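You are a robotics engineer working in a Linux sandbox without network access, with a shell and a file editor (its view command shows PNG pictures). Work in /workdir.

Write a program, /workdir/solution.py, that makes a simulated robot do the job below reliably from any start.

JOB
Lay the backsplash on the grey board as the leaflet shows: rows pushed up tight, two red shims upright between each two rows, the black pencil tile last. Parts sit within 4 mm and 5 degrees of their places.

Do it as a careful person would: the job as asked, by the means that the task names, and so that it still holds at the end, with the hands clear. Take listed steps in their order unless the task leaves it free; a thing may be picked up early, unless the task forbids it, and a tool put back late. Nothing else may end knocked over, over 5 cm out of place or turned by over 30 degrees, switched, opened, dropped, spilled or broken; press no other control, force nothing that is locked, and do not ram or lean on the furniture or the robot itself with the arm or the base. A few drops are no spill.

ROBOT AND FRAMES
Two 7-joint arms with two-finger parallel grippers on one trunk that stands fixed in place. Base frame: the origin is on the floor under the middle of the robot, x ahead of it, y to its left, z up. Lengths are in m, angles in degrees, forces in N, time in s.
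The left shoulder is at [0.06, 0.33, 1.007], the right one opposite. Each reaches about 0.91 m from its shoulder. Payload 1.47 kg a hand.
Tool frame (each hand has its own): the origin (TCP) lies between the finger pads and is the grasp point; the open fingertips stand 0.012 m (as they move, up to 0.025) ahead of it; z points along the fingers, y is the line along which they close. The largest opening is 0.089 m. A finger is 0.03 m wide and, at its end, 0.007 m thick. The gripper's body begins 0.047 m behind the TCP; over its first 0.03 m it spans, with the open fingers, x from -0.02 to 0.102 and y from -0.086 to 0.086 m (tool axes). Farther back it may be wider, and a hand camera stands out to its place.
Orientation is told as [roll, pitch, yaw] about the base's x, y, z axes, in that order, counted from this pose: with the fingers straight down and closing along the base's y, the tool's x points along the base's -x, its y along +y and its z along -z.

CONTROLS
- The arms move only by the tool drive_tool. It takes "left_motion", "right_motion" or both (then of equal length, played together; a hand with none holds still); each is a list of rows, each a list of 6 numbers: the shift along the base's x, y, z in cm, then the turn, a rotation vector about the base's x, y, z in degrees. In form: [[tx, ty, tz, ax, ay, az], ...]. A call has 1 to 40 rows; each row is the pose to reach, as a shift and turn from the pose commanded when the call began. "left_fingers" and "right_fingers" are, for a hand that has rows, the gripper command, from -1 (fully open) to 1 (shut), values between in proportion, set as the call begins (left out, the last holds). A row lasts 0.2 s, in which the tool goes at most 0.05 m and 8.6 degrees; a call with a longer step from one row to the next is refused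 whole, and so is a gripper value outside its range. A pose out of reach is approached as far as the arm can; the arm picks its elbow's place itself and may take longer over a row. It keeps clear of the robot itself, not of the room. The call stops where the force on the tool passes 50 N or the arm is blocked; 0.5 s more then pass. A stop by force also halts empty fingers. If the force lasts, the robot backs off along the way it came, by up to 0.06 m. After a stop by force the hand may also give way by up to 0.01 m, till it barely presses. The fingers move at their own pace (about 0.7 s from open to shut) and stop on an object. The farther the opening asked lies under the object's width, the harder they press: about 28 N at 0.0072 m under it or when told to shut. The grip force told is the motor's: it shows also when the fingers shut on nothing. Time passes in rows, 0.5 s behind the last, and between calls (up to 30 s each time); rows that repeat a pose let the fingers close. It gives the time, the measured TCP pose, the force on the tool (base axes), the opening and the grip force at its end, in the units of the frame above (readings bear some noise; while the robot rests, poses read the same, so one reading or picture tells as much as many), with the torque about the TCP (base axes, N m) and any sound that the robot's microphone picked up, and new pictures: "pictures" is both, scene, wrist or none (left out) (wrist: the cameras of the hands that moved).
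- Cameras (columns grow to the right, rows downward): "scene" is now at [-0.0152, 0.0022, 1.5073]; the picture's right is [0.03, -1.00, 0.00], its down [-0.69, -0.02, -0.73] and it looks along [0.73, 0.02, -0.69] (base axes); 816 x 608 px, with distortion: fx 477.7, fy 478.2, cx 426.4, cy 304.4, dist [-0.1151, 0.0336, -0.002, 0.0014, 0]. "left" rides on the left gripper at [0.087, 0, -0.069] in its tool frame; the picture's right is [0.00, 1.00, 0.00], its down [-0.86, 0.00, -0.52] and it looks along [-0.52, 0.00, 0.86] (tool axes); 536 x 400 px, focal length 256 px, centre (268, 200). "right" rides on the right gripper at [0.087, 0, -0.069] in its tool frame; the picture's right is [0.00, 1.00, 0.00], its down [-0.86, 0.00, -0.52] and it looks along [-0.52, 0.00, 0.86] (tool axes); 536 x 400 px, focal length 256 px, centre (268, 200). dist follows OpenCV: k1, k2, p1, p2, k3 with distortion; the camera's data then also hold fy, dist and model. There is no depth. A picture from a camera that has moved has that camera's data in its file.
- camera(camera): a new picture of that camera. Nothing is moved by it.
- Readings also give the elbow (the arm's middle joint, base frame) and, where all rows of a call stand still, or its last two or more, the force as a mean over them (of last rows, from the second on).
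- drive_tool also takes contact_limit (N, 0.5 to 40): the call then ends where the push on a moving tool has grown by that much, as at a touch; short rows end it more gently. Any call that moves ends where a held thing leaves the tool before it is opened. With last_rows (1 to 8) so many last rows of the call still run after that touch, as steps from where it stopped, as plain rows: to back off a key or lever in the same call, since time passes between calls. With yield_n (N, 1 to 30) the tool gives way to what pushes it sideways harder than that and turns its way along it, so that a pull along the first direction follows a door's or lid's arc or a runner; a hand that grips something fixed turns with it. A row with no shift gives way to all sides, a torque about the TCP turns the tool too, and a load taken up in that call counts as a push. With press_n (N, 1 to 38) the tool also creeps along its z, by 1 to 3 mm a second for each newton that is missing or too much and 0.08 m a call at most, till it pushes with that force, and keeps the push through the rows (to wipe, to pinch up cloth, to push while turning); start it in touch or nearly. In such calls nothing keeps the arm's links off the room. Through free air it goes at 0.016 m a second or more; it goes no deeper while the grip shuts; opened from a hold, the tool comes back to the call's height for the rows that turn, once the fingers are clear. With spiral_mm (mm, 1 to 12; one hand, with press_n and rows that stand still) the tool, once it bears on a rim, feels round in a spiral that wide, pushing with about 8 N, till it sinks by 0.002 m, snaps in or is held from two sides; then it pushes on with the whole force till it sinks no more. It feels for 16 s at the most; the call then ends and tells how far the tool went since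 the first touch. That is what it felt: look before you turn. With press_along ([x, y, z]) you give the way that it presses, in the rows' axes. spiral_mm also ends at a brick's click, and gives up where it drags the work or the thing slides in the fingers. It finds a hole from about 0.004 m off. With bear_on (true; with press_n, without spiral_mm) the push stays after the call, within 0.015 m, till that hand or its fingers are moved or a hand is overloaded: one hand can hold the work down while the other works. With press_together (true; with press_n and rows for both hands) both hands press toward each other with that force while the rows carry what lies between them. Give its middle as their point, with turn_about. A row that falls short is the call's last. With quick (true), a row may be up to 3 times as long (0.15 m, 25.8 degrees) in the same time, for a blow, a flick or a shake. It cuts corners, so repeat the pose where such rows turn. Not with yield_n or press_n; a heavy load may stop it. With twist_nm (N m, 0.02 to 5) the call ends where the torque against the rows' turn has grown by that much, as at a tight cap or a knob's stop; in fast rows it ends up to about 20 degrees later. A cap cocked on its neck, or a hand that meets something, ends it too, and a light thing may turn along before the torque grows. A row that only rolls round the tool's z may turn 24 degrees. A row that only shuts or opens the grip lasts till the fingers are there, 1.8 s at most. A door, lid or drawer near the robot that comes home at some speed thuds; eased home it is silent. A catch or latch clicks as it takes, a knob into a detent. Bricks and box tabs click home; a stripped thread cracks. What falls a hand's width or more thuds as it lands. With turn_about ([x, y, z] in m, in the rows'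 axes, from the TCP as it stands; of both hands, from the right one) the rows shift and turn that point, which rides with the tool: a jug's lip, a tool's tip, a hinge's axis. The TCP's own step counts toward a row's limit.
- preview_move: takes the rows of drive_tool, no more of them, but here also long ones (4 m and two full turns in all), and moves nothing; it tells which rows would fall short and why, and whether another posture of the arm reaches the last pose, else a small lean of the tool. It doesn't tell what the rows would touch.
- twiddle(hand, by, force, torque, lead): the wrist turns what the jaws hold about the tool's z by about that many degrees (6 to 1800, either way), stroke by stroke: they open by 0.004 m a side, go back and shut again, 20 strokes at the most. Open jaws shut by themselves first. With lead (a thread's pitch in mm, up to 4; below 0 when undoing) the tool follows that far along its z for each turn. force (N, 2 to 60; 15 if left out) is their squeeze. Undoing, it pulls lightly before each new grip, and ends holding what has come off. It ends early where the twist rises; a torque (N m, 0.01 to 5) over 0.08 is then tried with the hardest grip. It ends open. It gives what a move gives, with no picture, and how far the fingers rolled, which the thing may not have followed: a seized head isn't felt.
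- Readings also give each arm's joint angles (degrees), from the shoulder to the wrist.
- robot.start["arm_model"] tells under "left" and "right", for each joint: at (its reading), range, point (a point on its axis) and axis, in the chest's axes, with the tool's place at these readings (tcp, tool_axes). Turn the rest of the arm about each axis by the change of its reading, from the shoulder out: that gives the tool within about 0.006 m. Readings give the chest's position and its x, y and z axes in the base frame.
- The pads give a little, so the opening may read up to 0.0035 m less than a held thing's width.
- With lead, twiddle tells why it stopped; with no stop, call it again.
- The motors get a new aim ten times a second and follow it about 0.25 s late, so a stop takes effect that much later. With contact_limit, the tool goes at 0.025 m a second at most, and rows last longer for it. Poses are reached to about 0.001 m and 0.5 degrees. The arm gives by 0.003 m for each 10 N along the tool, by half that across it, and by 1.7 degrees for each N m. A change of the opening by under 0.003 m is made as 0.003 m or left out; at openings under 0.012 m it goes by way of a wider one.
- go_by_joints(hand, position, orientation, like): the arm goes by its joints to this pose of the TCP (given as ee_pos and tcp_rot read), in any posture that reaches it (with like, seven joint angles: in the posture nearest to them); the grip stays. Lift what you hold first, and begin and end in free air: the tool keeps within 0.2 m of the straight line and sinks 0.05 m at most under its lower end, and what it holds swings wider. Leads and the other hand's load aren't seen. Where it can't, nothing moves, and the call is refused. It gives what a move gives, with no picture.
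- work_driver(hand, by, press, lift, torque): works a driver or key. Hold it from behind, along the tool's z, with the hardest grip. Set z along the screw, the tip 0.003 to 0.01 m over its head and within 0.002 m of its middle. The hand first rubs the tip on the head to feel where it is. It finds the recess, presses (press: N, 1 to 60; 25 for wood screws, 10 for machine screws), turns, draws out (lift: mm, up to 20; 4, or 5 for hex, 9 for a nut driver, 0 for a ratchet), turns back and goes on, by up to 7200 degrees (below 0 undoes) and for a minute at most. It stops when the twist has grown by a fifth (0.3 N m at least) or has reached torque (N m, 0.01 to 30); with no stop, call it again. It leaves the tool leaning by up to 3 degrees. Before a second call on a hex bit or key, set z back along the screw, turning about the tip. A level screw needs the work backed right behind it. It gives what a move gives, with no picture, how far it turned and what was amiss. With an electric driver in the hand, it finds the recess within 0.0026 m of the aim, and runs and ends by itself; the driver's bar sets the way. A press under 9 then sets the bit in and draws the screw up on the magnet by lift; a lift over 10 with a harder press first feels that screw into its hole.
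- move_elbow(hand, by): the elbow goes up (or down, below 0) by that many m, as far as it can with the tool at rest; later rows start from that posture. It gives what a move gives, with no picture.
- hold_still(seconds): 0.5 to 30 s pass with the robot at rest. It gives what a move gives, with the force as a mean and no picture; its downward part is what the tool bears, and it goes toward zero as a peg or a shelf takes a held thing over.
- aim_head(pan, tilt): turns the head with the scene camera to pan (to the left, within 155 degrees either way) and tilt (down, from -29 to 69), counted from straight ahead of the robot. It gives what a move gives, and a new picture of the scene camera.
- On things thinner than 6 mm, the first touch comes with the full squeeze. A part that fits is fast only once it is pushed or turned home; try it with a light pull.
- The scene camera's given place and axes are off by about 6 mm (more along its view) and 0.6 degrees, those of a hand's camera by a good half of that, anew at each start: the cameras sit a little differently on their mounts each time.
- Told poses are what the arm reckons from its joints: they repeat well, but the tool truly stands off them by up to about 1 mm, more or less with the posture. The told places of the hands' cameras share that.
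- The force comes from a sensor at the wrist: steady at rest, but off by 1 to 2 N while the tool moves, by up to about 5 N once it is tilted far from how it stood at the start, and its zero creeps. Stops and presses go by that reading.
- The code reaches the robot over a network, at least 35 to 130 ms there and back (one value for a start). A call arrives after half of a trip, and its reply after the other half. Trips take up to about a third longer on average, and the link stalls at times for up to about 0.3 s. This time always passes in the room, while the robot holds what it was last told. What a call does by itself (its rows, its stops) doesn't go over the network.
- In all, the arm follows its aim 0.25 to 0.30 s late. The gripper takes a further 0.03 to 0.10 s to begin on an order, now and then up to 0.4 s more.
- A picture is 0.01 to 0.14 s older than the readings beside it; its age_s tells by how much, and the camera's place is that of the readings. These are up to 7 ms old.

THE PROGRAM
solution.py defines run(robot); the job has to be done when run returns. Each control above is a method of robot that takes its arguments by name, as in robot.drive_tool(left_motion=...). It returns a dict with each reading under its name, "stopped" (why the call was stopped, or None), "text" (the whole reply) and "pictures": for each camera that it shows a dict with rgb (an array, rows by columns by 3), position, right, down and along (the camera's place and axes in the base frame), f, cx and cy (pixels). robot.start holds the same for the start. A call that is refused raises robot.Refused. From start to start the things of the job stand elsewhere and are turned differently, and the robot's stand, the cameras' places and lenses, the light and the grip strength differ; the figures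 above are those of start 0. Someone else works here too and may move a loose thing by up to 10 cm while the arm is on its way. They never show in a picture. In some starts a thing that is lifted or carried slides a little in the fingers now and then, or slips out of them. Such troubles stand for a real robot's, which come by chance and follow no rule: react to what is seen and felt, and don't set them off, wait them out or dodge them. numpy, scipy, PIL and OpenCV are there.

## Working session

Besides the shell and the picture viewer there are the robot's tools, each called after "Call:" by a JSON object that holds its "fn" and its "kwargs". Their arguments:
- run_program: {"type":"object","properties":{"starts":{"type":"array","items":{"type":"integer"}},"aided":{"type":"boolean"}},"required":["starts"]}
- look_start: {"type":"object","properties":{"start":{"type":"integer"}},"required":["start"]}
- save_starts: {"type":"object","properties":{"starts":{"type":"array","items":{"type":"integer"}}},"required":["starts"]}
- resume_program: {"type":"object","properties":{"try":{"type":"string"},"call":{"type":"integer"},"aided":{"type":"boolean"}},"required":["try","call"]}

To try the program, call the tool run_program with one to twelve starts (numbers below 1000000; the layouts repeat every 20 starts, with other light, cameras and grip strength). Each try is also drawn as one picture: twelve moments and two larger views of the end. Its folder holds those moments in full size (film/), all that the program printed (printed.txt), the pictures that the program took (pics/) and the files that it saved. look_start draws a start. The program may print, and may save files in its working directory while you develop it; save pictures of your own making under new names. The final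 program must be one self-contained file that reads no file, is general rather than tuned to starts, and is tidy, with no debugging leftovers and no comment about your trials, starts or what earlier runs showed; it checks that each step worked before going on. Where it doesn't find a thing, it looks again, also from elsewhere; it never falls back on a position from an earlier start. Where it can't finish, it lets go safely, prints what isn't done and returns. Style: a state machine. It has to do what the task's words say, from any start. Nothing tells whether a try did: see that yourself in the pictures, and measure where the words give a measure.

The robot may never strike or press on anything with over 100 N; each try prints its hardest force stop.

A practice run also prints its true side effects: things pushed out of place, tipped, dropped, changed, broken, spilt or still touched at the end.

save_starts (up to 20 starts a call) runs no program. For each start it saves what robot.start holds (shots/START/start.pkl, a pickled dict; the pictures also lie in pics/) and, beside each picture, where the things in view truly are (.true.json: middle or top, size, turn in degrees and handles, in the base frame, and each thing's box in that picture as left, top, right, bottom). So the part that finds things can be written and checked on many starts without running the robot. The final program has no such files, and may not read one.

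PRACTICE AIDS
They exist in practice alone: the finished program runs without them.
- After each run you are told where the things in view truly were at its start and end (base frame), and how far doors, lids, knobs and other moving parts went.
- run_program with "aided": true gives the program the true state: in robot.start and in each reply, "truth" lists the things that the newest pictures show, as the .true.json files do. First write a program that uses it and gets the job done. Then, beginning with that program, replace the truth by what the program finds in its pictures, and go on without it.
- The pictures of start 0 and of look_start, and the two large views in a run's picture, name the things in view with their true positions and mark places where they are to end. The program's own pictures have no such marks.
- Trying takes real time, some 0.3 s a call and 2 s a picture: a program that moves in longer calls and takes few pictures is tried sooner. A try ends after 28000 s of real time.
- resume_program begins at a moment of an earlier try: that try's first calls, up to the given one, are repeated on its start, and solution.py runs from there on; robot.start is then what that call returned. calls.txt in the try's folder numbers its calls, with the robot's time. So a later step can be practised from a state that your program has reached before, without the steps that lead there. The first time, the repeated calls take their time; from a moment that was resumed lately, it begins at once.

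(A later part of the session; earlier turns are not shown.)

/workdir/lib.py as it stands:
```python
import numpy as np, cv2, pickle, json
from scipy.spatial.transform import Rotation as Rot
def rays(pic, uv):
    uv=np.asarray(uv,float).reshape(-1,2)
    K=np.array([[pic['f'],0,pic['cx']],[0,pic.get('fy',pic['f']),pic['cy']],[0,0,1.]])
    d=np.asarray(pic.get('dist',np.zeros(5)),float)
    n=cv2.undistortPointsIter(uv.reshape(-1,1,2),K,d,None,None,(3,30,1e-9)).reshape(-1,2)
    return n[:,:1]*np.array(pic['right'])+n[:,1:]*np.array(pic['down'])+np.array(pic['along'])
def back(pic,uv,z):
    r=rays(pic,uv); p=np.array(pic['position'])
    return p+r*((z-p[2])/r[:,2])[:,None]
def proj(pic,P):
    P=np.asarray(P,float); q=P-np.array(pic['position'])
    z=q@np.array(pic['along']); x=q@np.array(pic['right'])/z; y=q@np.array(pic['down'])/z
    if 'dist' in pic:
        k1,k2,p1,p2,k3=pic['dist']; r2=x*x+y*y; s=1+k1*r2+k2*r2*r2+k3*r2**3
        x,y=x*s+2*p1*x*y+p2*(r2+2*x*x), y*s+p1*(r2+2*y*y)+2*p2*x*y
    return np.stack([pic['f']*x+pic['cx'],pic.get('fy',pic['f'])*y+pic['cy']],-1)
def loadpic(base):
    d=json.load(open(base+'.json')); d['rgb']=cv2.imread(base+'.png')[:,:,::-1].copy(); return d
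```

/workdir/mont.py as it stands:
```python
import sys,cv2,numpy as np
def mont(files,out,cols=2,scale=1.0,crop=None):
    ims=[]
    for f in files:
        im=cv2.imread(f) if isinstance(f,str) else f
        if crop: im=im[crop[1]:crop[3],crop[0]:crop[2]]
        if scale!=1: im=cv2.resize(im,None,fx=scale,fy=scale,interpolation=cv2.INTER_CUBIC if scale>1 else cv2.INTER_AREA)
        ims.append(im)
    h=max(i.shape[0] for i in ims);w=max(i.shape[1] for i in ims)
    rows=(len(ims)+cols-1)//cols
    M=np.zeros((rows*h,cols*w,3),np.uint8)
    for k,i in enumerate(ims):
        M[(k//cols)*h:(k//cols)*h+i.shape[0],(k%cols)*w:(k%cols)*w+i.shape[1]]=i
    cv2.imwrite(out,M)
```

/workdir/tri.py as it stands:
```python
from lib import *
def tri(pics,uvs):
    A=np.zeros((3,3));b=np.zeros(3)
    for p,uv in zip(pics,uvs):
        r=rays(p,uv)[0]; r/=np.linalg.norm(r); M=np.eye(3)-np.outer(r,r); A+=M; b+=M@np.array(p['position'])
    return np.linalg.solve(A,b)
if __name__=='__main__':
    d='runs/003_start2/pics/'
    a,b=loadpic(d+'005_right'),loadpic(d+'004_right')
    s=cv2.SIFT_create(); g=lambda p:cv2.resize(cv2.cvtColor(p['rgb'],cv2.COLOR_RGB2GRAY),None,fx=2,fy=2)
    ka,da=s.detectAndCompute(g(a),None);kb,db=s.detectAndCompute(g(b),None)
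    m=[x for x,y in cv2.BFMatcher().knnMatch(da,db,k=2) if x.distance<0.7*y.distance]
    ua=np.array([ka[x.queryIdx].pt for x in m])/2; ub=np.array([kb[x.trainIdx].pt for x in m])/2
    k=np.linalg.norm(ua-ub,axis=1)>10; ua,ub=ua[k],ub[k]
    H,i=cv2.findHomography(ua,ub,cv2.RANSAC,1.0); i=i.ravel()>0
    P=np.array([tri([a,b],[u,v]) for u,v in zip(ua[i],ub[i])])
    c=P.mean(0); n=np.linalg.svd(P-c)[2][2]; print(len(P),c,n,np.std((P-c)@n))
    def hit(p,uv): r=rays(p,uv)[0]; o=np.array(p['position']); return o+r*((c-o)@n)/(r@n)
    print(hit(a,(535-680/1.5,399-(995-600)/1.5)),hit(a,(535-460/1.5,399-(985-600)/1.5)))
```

View /workdir/v/a.png

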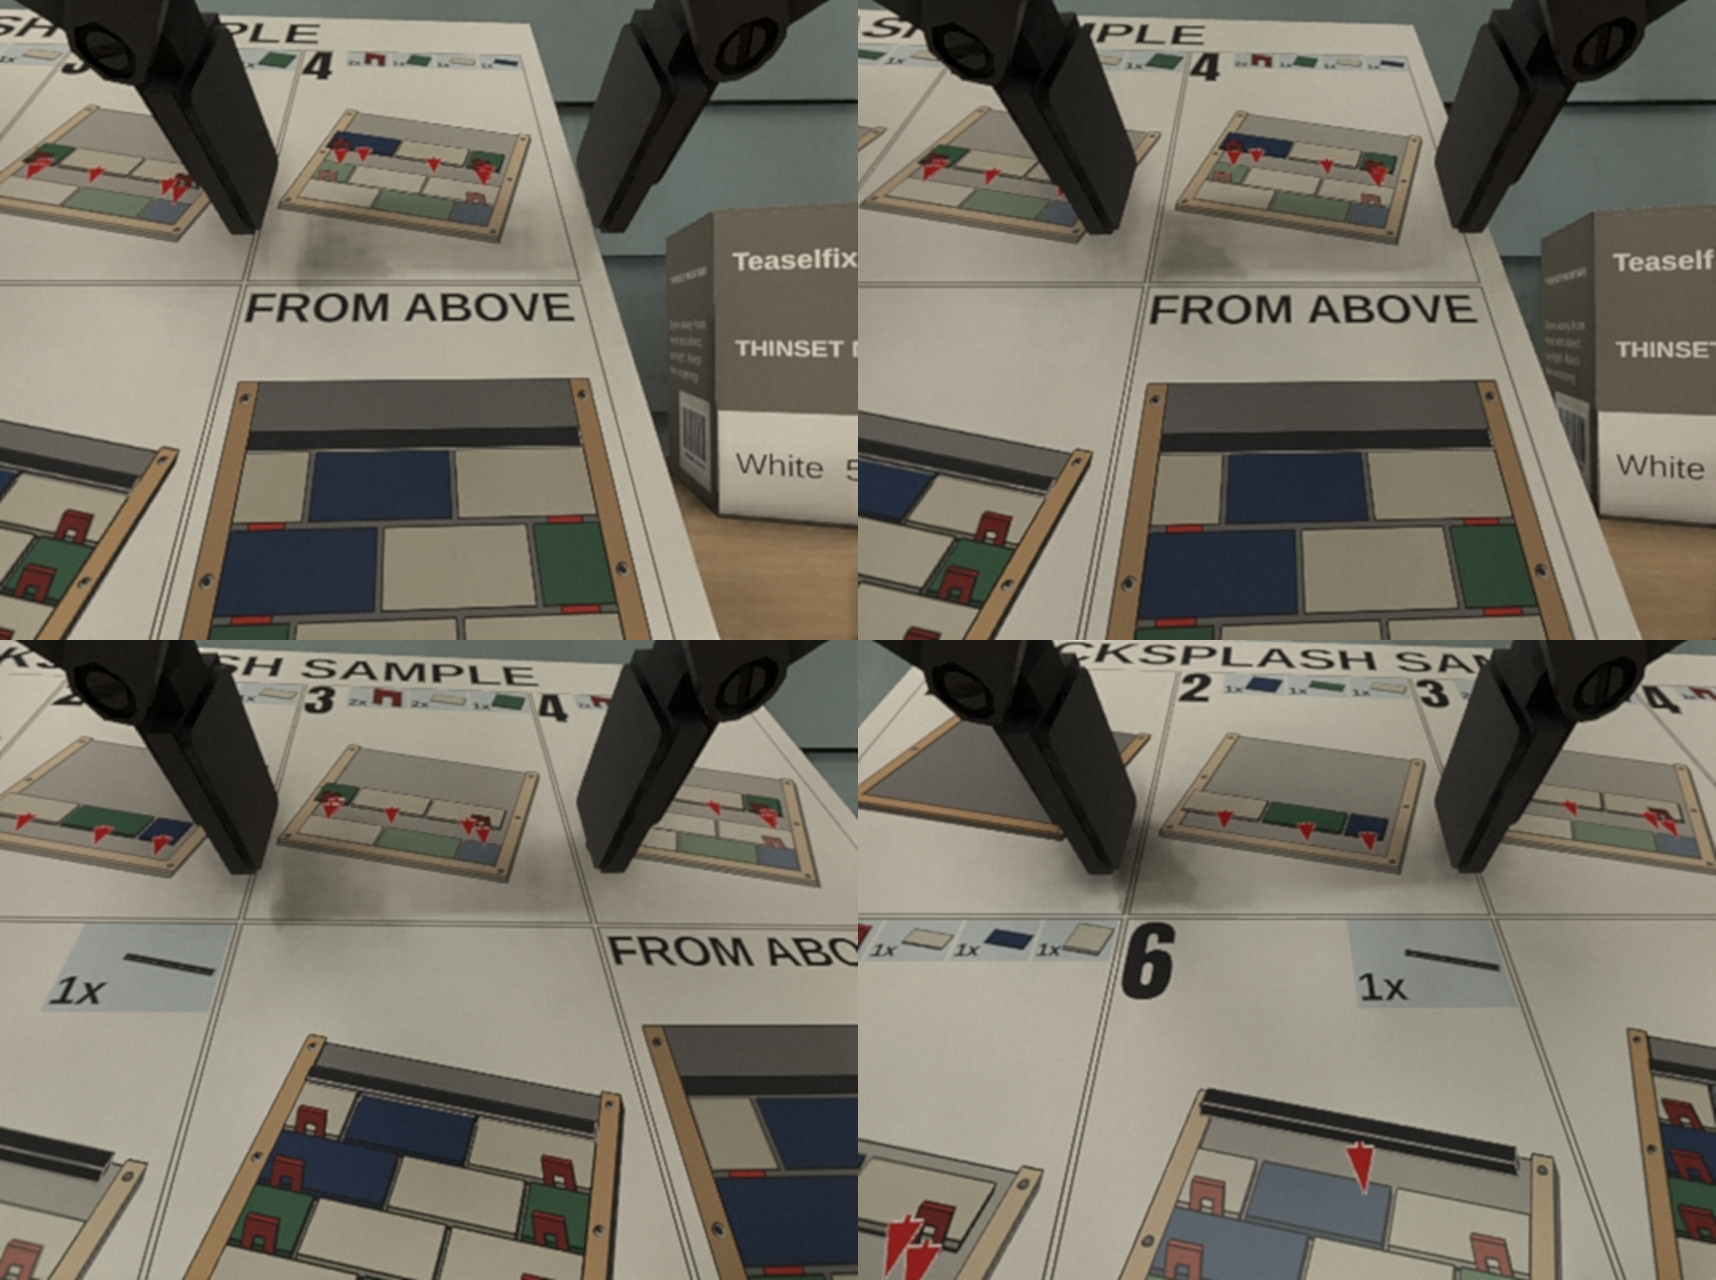

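View /workdir/v/b.png

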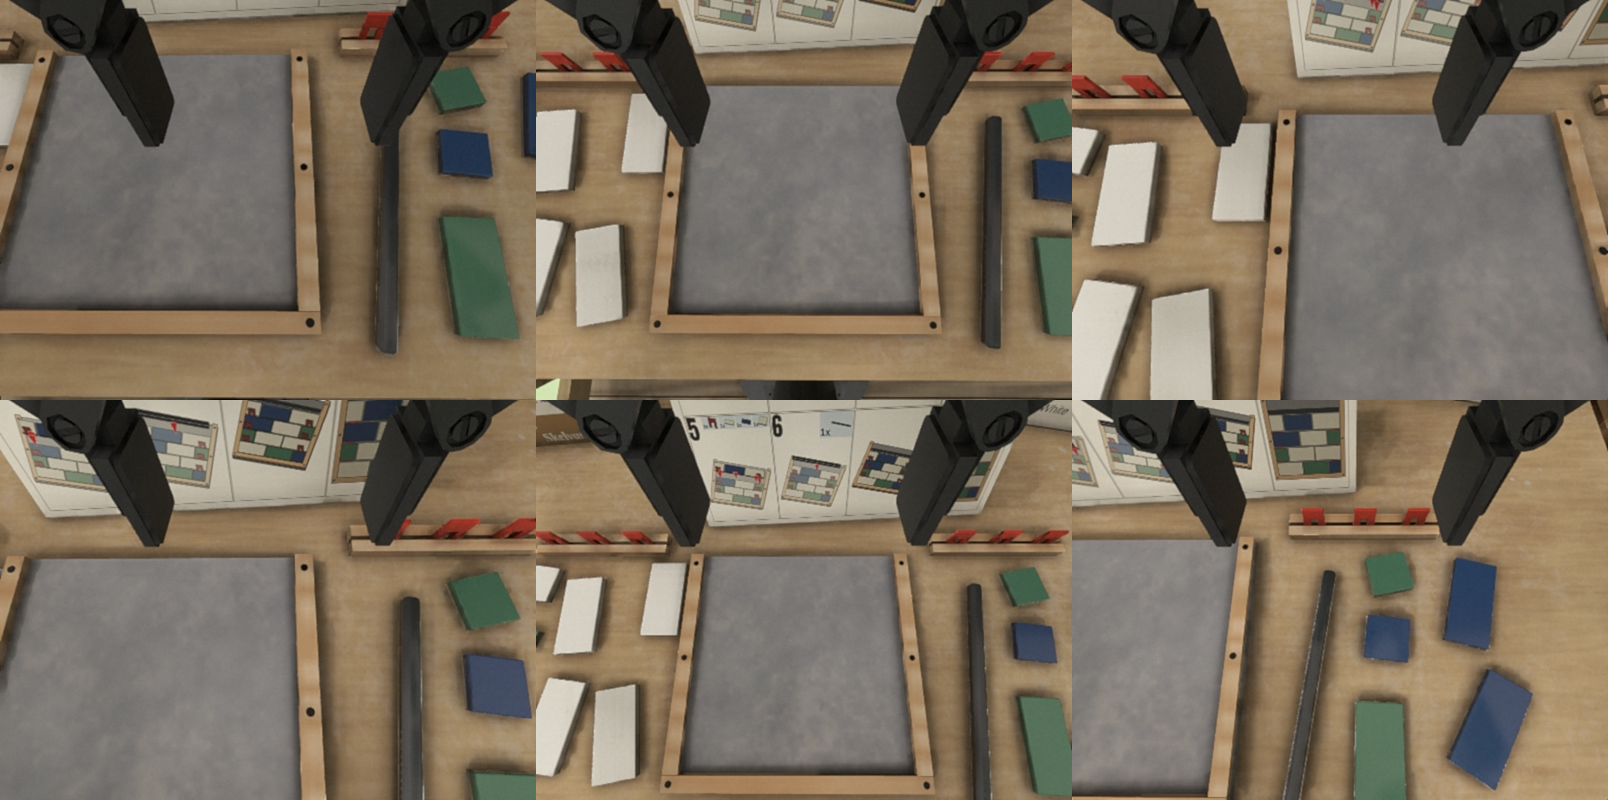

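```bash
cd /workdir; cat > m1.py <<'E'
from lib import *
from tri import tri
d='runs/004_start2/pics/'
def blobs(p):
    g=cv2.cvtColor(p['rgb'],cv2.COLOR_RGB2GRAY).astype(np.float32)
    n,l,st,c=cv2.connectedComponentsWithStats((g<70).astype(np.uint8))
    out=[]
    for i in range(1,n):
        if 8<st[i,4]<150 and st[i,4]>0.55*st[i,2]*st[i,3]: out.append(c[i])
    return np.array(out)
guess=[(0.305,-0.13),(0.305,0.16),(0.45,-0.13),(0.45,0.16),(0.59,-0.13),(0.59,0.16)]
pics=[loadpic(d+f'{i:03d}_right') for i in (83,84,85,87,88,89)]+[loadpic('runs/003_start2/pics/'+f'{i:03d}_right') for i in (12,14,16,18)]
B=[blobs(p) for p in pics]
for g in guess:
    ps=[];uv=[]
    for p,b in zip(pics,B):
        if not len(b): continue
        w=back(p,b,0.76); e=np.linalg.norm(w[:,:2]-g,axis=1)
        if e.min()<0.012: ps.append(p);uv.append(b[e.argmin()])
    X=tri(ps,uv); print(len(ps),X.round(4),np.round([np.linalg.norm(proj(p,X)-u) for p,u in zip(ps,uv)],1))
def ortho(p,x0,x1,y0,y1,z,res):
    xs=np.arange(x1,x0,-res);ys=np.arange(y1,y0,-res)
    P=np.stack([*np.meshgrid(xs,ys,indexing='ij'),np.full((len(xs),len(ys)),z)],-1)
    uv=proj(p,P).astype(np.float32)
    return cv2.remap(p['rgb'],uv[...,0],uv[...,1],cv2.INTER_CUBIC)
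o=ortho(pics[1],0.27,0.63,-0.25,0.2,0.76,0.0004); cv2.imwrite('v/a.png',o[:,:,::-1])
# leaflet
c=np.array([0.73723924,-0.08180762,0.87151442]);n=np.array([0.86656753,0.03614163,-0.49774943])
ex=np.cross(n,[0,0,1]);ex/=np.linalg.norm(ex); ez=np.cross(ex,n)
from mont import mont
ims=[]
for p in (loadpic(d+'004_right'),loadpic('runs/003_start2/pics/005_right')):
    c0=np.array([0.70097,-0.2129,0.79886]);r=0.00012
    a,b=np.meshgrid(np.arange(-400,400)*r,-np.arange(-400,400)*r)
    uv=proj(p,c0+a[...,None]*ex+b[...,None]*ez).astype(np.float32)
    ims.append(cv2.remap(p['rgb'],uv[...,0],uv[...,1],cv2.INTER_CUBIC)[:,:,::-1])
mont(ims,'v/b.png',2)
E
python3 m1.py
```

```text
2 [ 0.3147 -0.1361  0.7578] [0. 0.]Traceback (most recent call last):
  File "/workdir/m1.py", line 20, in <module>
    X=tri(ps,uv); print(len(ps),X.round(4),np.round([np.linalg.norm(proj(p,X)-u) for p,u in zip(ps,uv)],1))
  File "/workdir/tri.py", line 6, in tri
    return np.linalg.solve(A,b)
           ~~~~~~~~~~~~~~~^^^^^
    r = gufunc(a, b, signature=signature)
    raise LinAlgError("Singular matrix")
numpy.linalg.LinAlgError: Singular matrix
```

View /workdir/v/a.png

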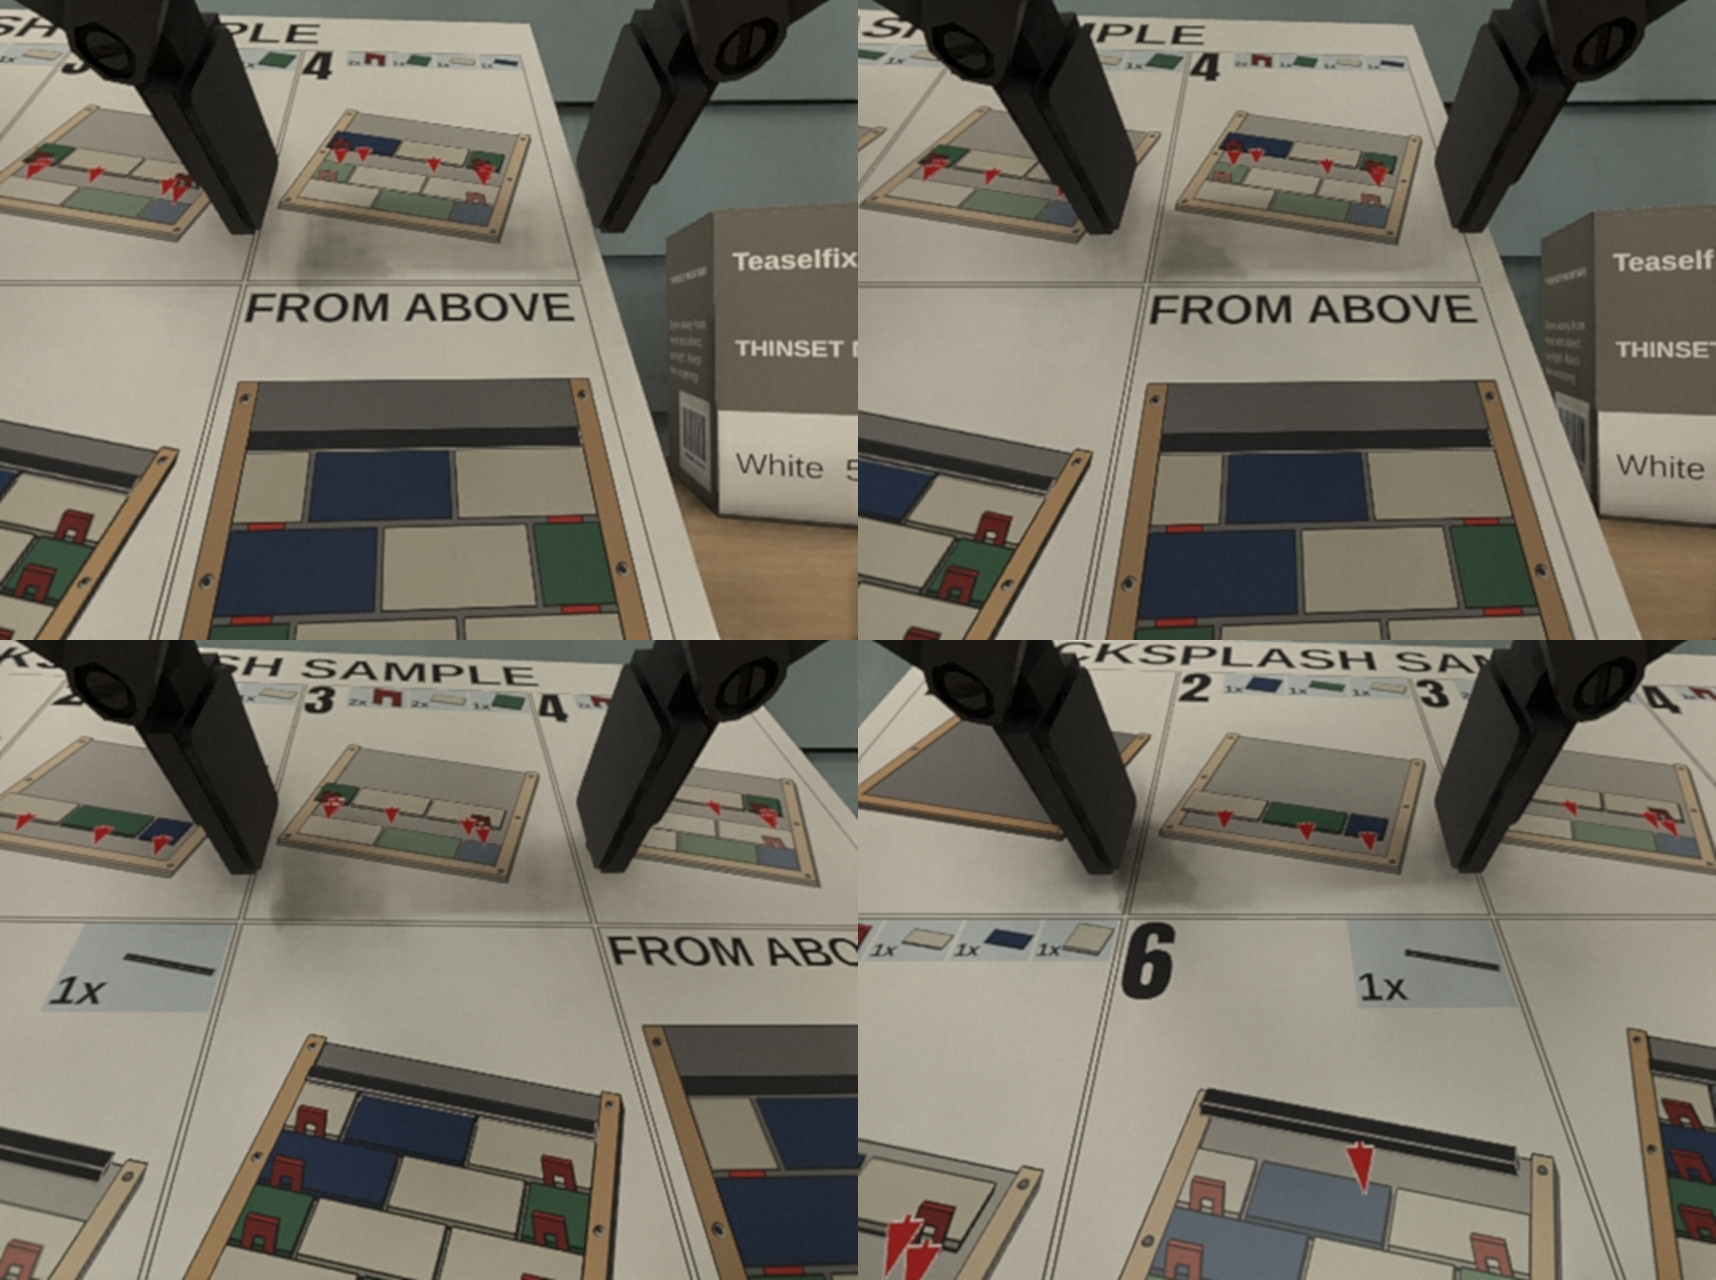

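View /workdir/v/b.png

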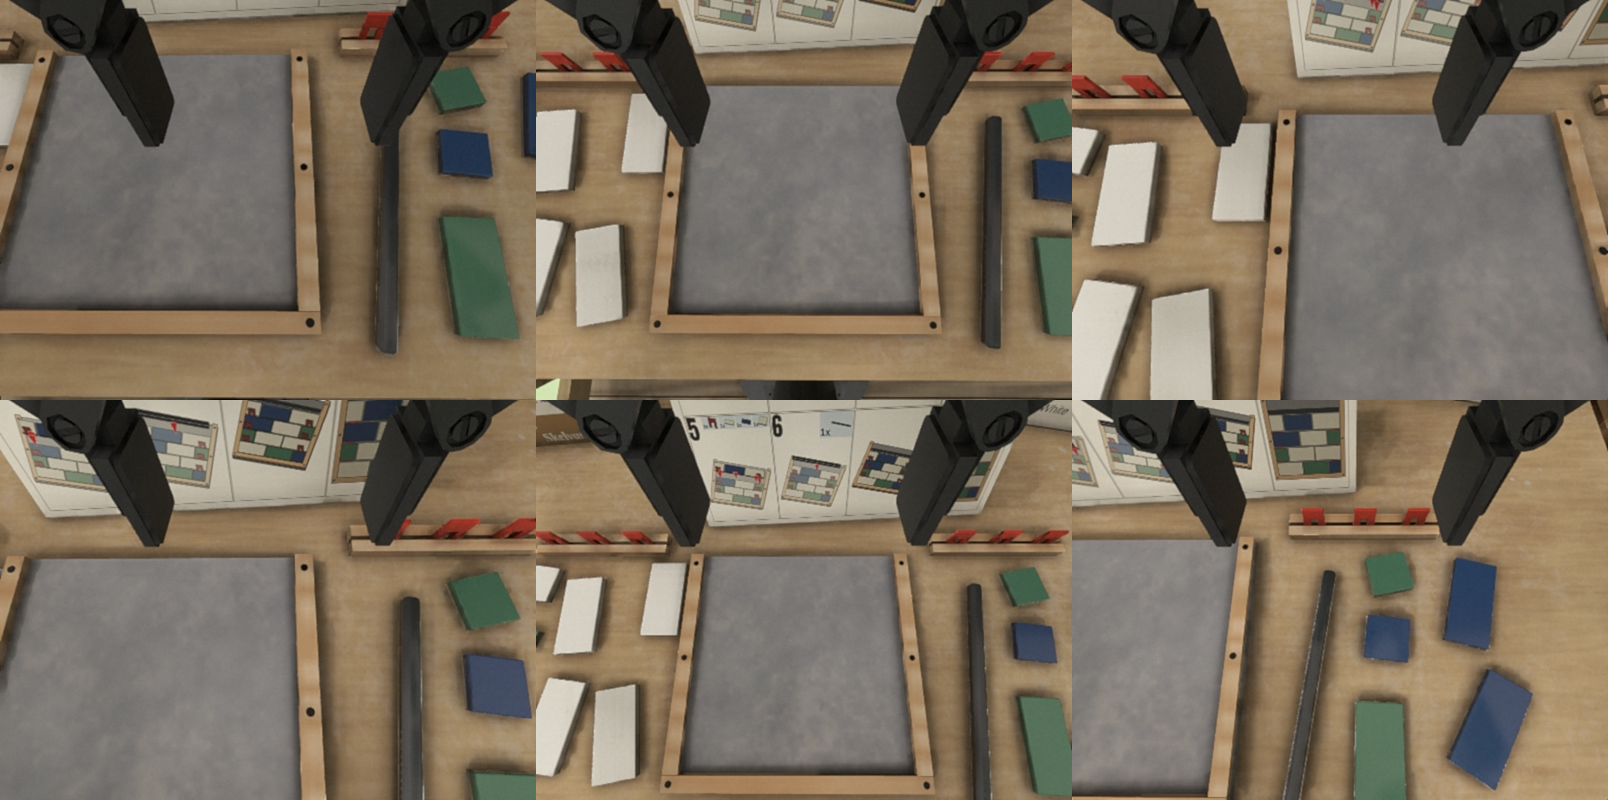

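```bash
cd /workdir; sed -i 's/^guess=.*/guess=[(0.313,-0.134),(0.313,0.152),(0.455,-0.134),(0.455,0.152),(0.59,-0.134),(0.59,0.152)]/; s/e.min()<0.012/e.min()<0.02/' m1.py; python3 m1.py
```

```text
4 [ 0.3162 -0.1356  0.7599] [1.5 1.  0.5 7.8]
2 [0.3146 0.1531 0.7543] [0.1 0.1]
9 [ 0.4535 -0.1369  0.7579] [0.5 0.4 0.1 0.9 0.1 0.5 1.7 1.8 4.3]
4 [0.4541 0.1528 0.7554] [0.3 0.2 0.4 0.4]
9 [ 0.5836 -0.1372  0.7582] [0.6 0.5 1.  0.1 0.7 0.9 0.8 1.4 4.4]
5 [0.5845 0.1525 0.7561] [0.2 0.2 0.6 0.4 0.9]
```

View /workdir/v/a.png

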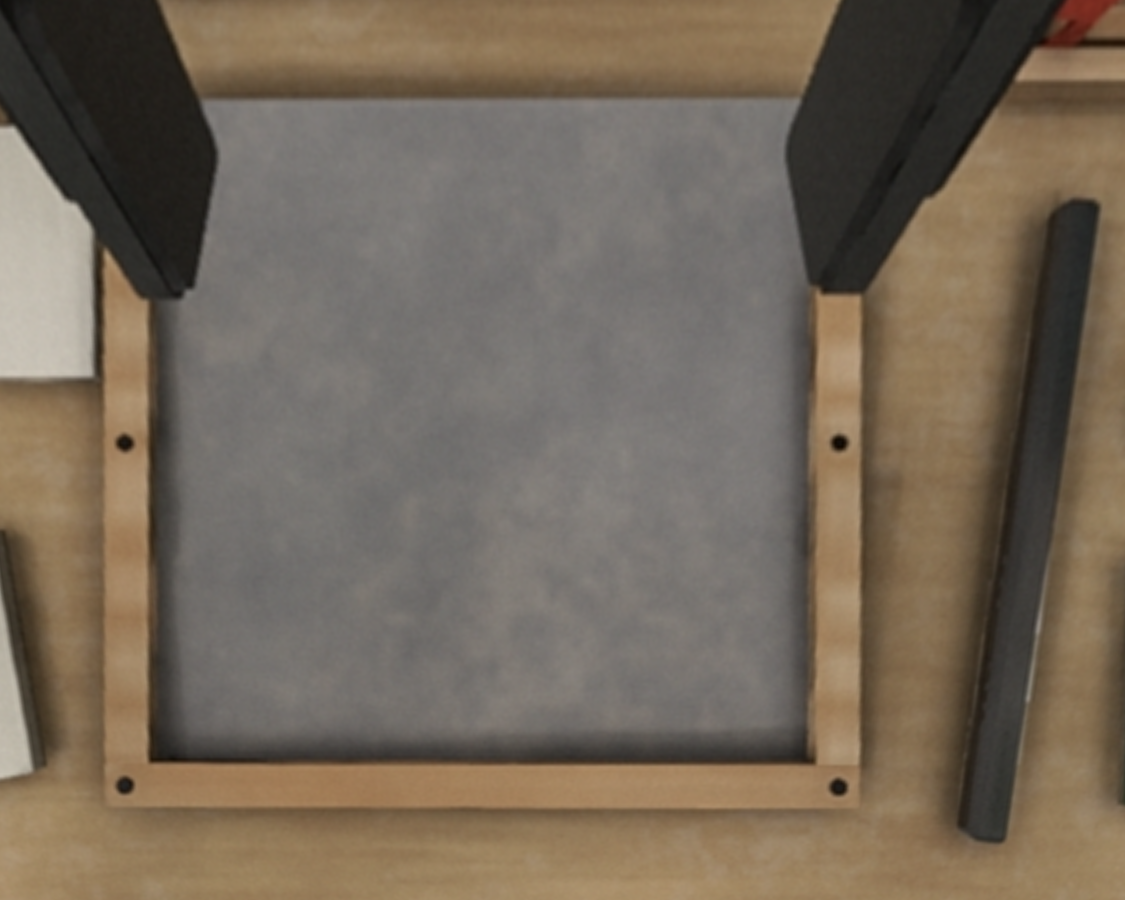

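View /workdir/v/b.png

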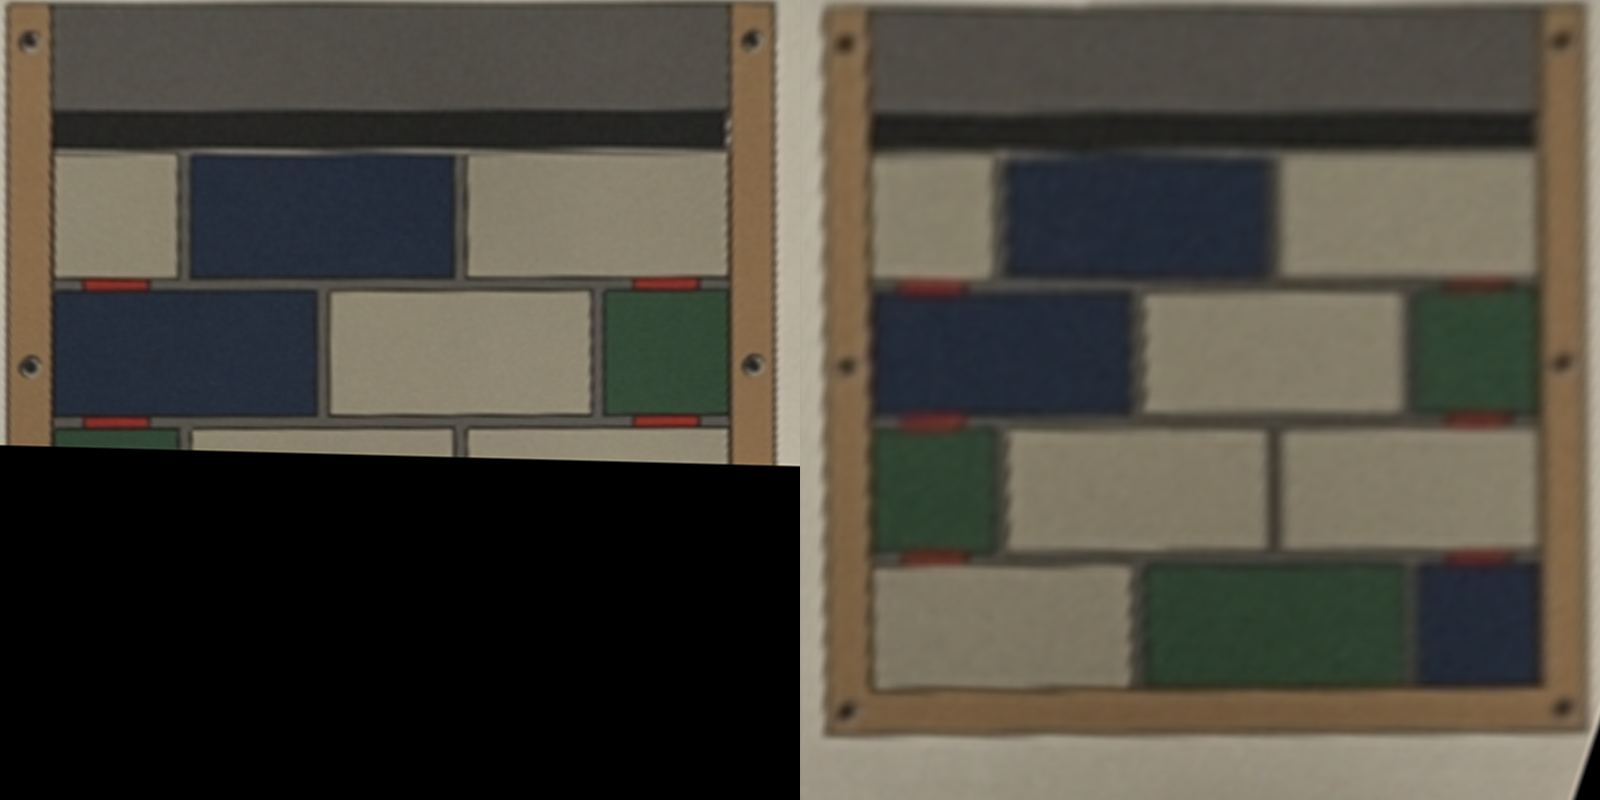

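```bash
cd /workdir; cat > kin.py <<'E'
import numpy as np,pickle
from scipy.spatial.transform import Rotation as Rot
np.set_printoptions(precision=4,suppress=True,linewidth=160)
s=pickle.load(open('shots/0/start.pkl','rb'))
def fk(h,q):
    m=s['arm_model'][h]; R=np.eye(3);t=np.zeros(3); P=[];A=[]
    for p,a,q0,qi in zip(m['point'],m['axis'],m['at'],q):
        p=np.array(p);a=np.array(a)/np.linalg.norm(a)
        P.append(R@p+t);A.append(R@a)
        Ri=Rot.from_rotvec(a*np.radians(qi-q0)).as_matrix()
        t=t+R@(p-Ri@p);R=R@Ri
    c=np.array(s['chest position'])
    return R@np.array(m['tcp'])+t+c, R@np.array(m['tool_axes']).T, np.array(P)+c,np.array(A)
if __name__=='__main__':
    for h in ('left','right'):
        p,R,P,A=fk(h,[0]*7); print(h,p,'\n',R,'\n',P,'\n',A)
    for j4 in (0,10,20,30,40,50,60):
        p,R,P,A=fk('right',[0,0,0,j4,0,0,0]); print(j4,np.linalg.norm(P[5]-P[1]))
E
python3 kin.py
cat > leaf.py <<'E'
from lib import *
from mont import mont
ims=[]
for i in range(20):
    s=pickle.load(open(f'shots/{i}/start.pkl','rb'))
    t=[x for x in json.load(open(f'shots/{i}/pics/000_scene.true.json'))['things'] if 'shim' in x['name']]
    rx=t[0]['centre'][0]; yc=min(x['centre'][1] for x in t)+0.29
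    row=[]
    for c in ('scene','right'):
        p=s['pictures'][c]
        a,b=np.meshgrid(np.arange(60,-280,-1.6)*1e-3,np.arange(150,-10,-1.6)*1e-3)
        P=np.stack([rx+0.055+b*0.5,yc+a,0.74+b*0.866],-1)
        uv=proj(p,P).astype(np.float32); row.append(cv2.remap(p['rgb'],uv[...,0],uv[...,1],cv2.INTER_CUBIC)[:,:,::-1])
    ims.append(np.vstack(row))
mont(ims,'v/a.png',5,1.5)
E
python3 leaf.py
```

```text
left [-0.041   0.3301  1.8892] 
 [[-1.      0.0001  0.    ]
 [-0.0001 -1.      0.    ]
 [ 0.      0.      1.    ]] 
 [[ 0.06    0.3302  1.007 ]
 [ 0.06    0.3302  1.007 ]
 [ 0.06    0.3301  1.3   ]
 [ 0.1125  0.3302  1.3   ]
 [ 0.035   0.3302  1.6425]
 [ 0.035   0.3302  1.6425]
 [-0.041   0.3302  1.7394]] 
 [[ 0.      0.     -1.    ]
 [ 0.      1.      0.    ]
 [ 0.0001 -0.     -1.    ]
 [-0.      1.     -0.    ]
 [ 0.     -0.     -1.    ]
 [-0.0001  1.      0.    ]
 [-0.     -0.     -1.    ]]
right [-0.0409 -0.3297  1.8893] 
 [[-1.     -0.0001  0.    ]
 [ 0.0001 -1.     -0.0001]
 [ 0.     -0.0001  1.    ]] 
 [[ 0.06   -0.3298  1.007 ]
 [ 0.06   -0.3298  1.007 ]
 [ 0.06   -0.3299  1.3   ]
 [ 0.1125 -0.3298  1.3   ]
 [ 0.035  -0.3298  1.6426]
 [ 0.035  -0.3298  1.6426]
 [-0.041  -0.3298  1.7395]] 
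 [[ 0.      0.      1.    ]
 [ 0.      1.      0.    ]
 [ 0.0001 -0.      1.    ]
 [ 0.      1.     -0.    ]
 [-0.0001  0.      1.    ]
 [-0.      1.      0.    ]
 [ 0.     -0.0001  1.    ]]
0 0.636071131856061
10 0.6448130251374727
20 0.6486818158391113
30 0.6476474467550056
40 0.6417179526081179
50 0.6309394127312744
60 0.6153956830370485
```

View /workdir/v/a.png

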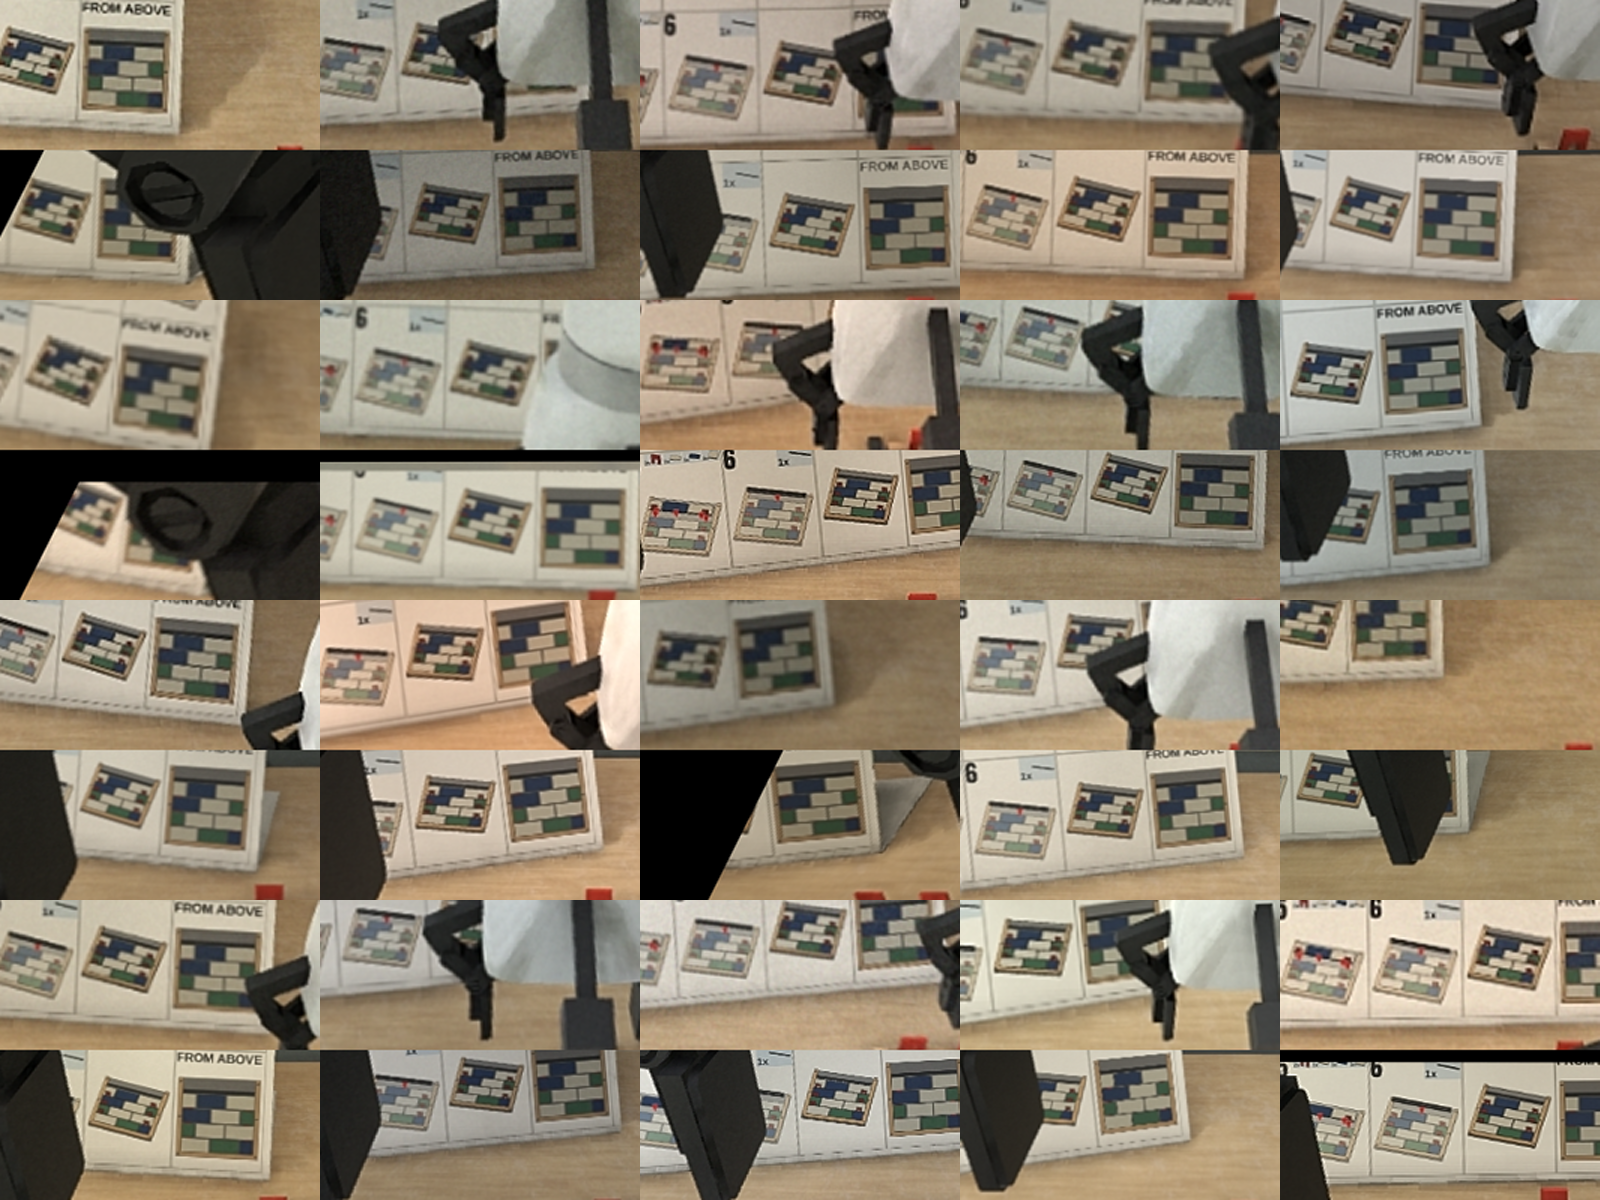

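```bash
cd /workdir; cat > head.py <<'E'
import numpy as np, cv2, pickle
from scipy.spatial.transform import Rotation as Rot
np.set_printoptions(precision=4,suppress=True,linewidth=170)
TIP_W=[0,0.004,0.018,0.031,0.05,0.067,0.089]; TIP_Z=[0.0238,0.0244,0.025,0.0244,0.0224,0.0191,0.012]
def tip(w): return float(np.interp(w,TIP_W,TIP_Z))
def rot(q): return Rot.from_euler('xyz',[0,q[4],q[3]],degrees=True)
class H:
    def __init__(s,robot,side):
        s.r=robot; s.side=side; s.s=robot.start; s.q=None
    def get(s,k): return np.array(s.s[s.side+'_'+k])
    def home(s,p,yaw):
        sh=np.array([0.06,0.33 if s.side=='left' else -0.33]); az=np.degrees(np.arctan2(p[1]-sh[1],p[0]-sh[0])); sg=1 if s.side=='right' else -1
        s.s=s.r.go_by_joints(hand=s.side,position=list(p),orientation=[0,0,(yaw+180)%360-180],like=[sg*az,-20,0,125,0,75,sg*(180+az-yaw)])
        s.q=np.r_[p,yaw,0.]; s.log('home')
    def log(s,w):
        e=(Rot.from_euler('xyz',s.get('tcp_rot'),degrees=True)*rot(s.q).inv()).as_rotvec(degrees=True)
        print('%6.1f'%s.s['t'],s.side[0],w,s.q,'err',((s.get('ee_pos')-s.q[:3])*1000).round(1),e.round(1),'F',s.get('ft_force'),'w',s.get('grip_width'),s.get('gripper_force'),s.get('joint angles').round(0).astype(int),(s.s['stopped'] or '')[:60])
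    def go(s,x=None,y=None,z=None,yaw=None,tilt=None,w=None,step=0.03,hold=1,ease=True,**kw):
        g=np.array([a if a is not None else b for a,b in zip((x,y,z,yaw,tilt),s.q)],float); d=g-s.q
        n=int(np.ceil(max(np.linalg.norm(d[:3])/step,np.hypot(d[3],d[4])/5.4,1)))
        u=np.arange(1,n+1)/n
        if ease: u=u*u*(3-2*u)
        Q=[s.q+d*t for t in u]+[g]*hold
        if w is not None: kw[s.side+'_fingers']=float(np.clip(1-2*w/0.0889,-1,1))
        while Q:
            part,Q=Q[:(40 if abs(d[3])<170 else 20)],Q[(40 if abs(d[3])<170 else 20):]
            rows=[list(np.r_[(q[:3]-s.q[:3])*100,(rot(q)*rot(s.q).inv()).as_rotvec(degrees=True)]) for q in part]
            k=dict(kw)
            if Q: k.pop('pictures',None)
            s.s=s.r.drive_tool(**{s.side+'_motion':rows},**k)
            if s.s['stopped']:
                t=(s.get('ee_pos')-s.q[:3])@d[:3]/max(d[:3]@d[:3],1e-12); s.q=s.q+d*t; break
            s.q=part[-1]
        s.log('go'); return s.s
    def truth(s,near=None):
        for t in s.s.get('truth',{}).get('things',[]) if isinstance(s.s.get('truth'),dict) else s.s.get('truth',[]):
            if near is None or np.linalg.norm(np.array(t['centre'][:2])-s.q[:2])<near: print('     T',{k:v for k,v in t.items() if k!='box'})
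E
cat head.py > solution.py; cat >> solution.py <<'E'
def run(robot):
    L=H(robot,'left');R=H(robot,'right')
    L.home([0.3,0.42,1.02],180); R.home([0.3,-0.42,1.02],180)
    s=robot.aim_head(pan=0,tilt=58)
    yc=0.01; x0=0.324
    for h,sg in ((R,-1),(L,1)):
        h.go(0.42,sg*0.33,0.95,180,20,pictures='wrist')
        h.go(0.42,yc,0.93,180,20,pictures='wrist')
        h.s=robot.camera(camera=h.side); h.log('cam')
        h.s=robot.hold_still(seconds=1); h.log('still')
        h.go(0.44,yc,0.93,180-sg*90,15,pictures='wrist')
        h.go(0.45,yc+sg*0.06,0.84,180-sg*90,0,pictures='wrist')
        h.go(0.38,yc+sg*0.1,0.83,180,0,pictures='wrist')
        h.go(0.45,yc-sg*0.04,0.88,180+sg*90,10,pictures='wrist')
        if h is R:
            for d in (0.001,0.0005,0.0005,-0.001,-0.0005,0.002): h.go(x=h.q[0]+d)
        h.go(0.3,sg*0.42,1.02,180,0)
    # green tile to row 1 middle
    R.go(0.35,-0.29,0.82,178,0,w=0.07,pictures='wrist'); R.truth(0.15)
    R.go(z=0.74+0.0015+tip(0.05),pictures='wrist')
    R.go(w=0,hold=3,pictures='wrist')
    R.go(z=0.82,pictures='wrist');R.truth(0.03)
    R.go(x0+0.037,yc-0.0275,0.82,270,pictures='wrist')
    R.go(z=0.78,pictures='wrist')
    R.go(z=0.772,step=0.001,ease=False,contact_limit=4)
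    R.go(w=0.056,hold=3,pictures='wrist');R.truth(0.03)
    R.go(z=0.82,pictures='wrist');R.truth(0.03)
    R.go(x0+0.062+0.022,yc-0.0275,0.82,180,w=0.07,pictures='wrist')
    R.go(z=0.752+0.003+tip(0.07),pictures='wrist')
    R.go(x=x0+0.05+0.012,step=0.001,ease=False,contact_limit=4,pictures='wrist');R.truth(0.07)
    R.go(x=R.q[0]+0.005)
    R.go(z=0.83,pictures='wrist');R.truth(0.07)
    # shim
    R.go(0.615,-0.218,0.84,270,w=0.02,pictures='wrist');R.truth(0.1)
    R.go(z=0.784-0.018+tip(0.004),pictures='wrist')
    R.go(w=0,hold=3,pictures='wrist')
    R.go(z=0.84,pictures='wrist');R.truth(0.03)
    R.go(x0+0.054,yc-0.0275,0.84,pictures='wrist')
    R.go(z=0.804,pictures='wrist')
    R.go(z=0.794,step=0.001,ease=False,contact_limit=3,pictures='wrist');R.truth(0.03)
    R.go(w=0.016,hold=3,pictures='wrist');R.truth(0.03)
    R.go(z=0.84,pictures='wrist');R.truth(0.03)
    R.go(x0+0.054,yc-0.0275,0.83,180,w=0.089,pictures='wrist');R.truth(0.03)
    R.go(0.43,-0.2,0.9,180,20,pictures='wrist');R.truth()
    R.go(0.3,-0.42,1.02,180,0)
    # drag
    L.go(0.533,0.198,0.82,180,0,w=0.0,pictures='wrist');L.truth(0.03)
    L.go(z=0.778)
    L.go(z=0.768,step=0.001,ease=False,contact_limit=4)
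    L.go(y=0.218,step=0.002,ease=False,press_n=6,pictures='wrist');L.truth(0.05)
    L.q[2]=L.get('ee_pos')[2]
    L.go(z=0.82,pictures='wrist');L.truth(0.05)
    L.go(0.3,0.42,1.02,180,0,pictures='scene')
E
```

```text
(no output)
```

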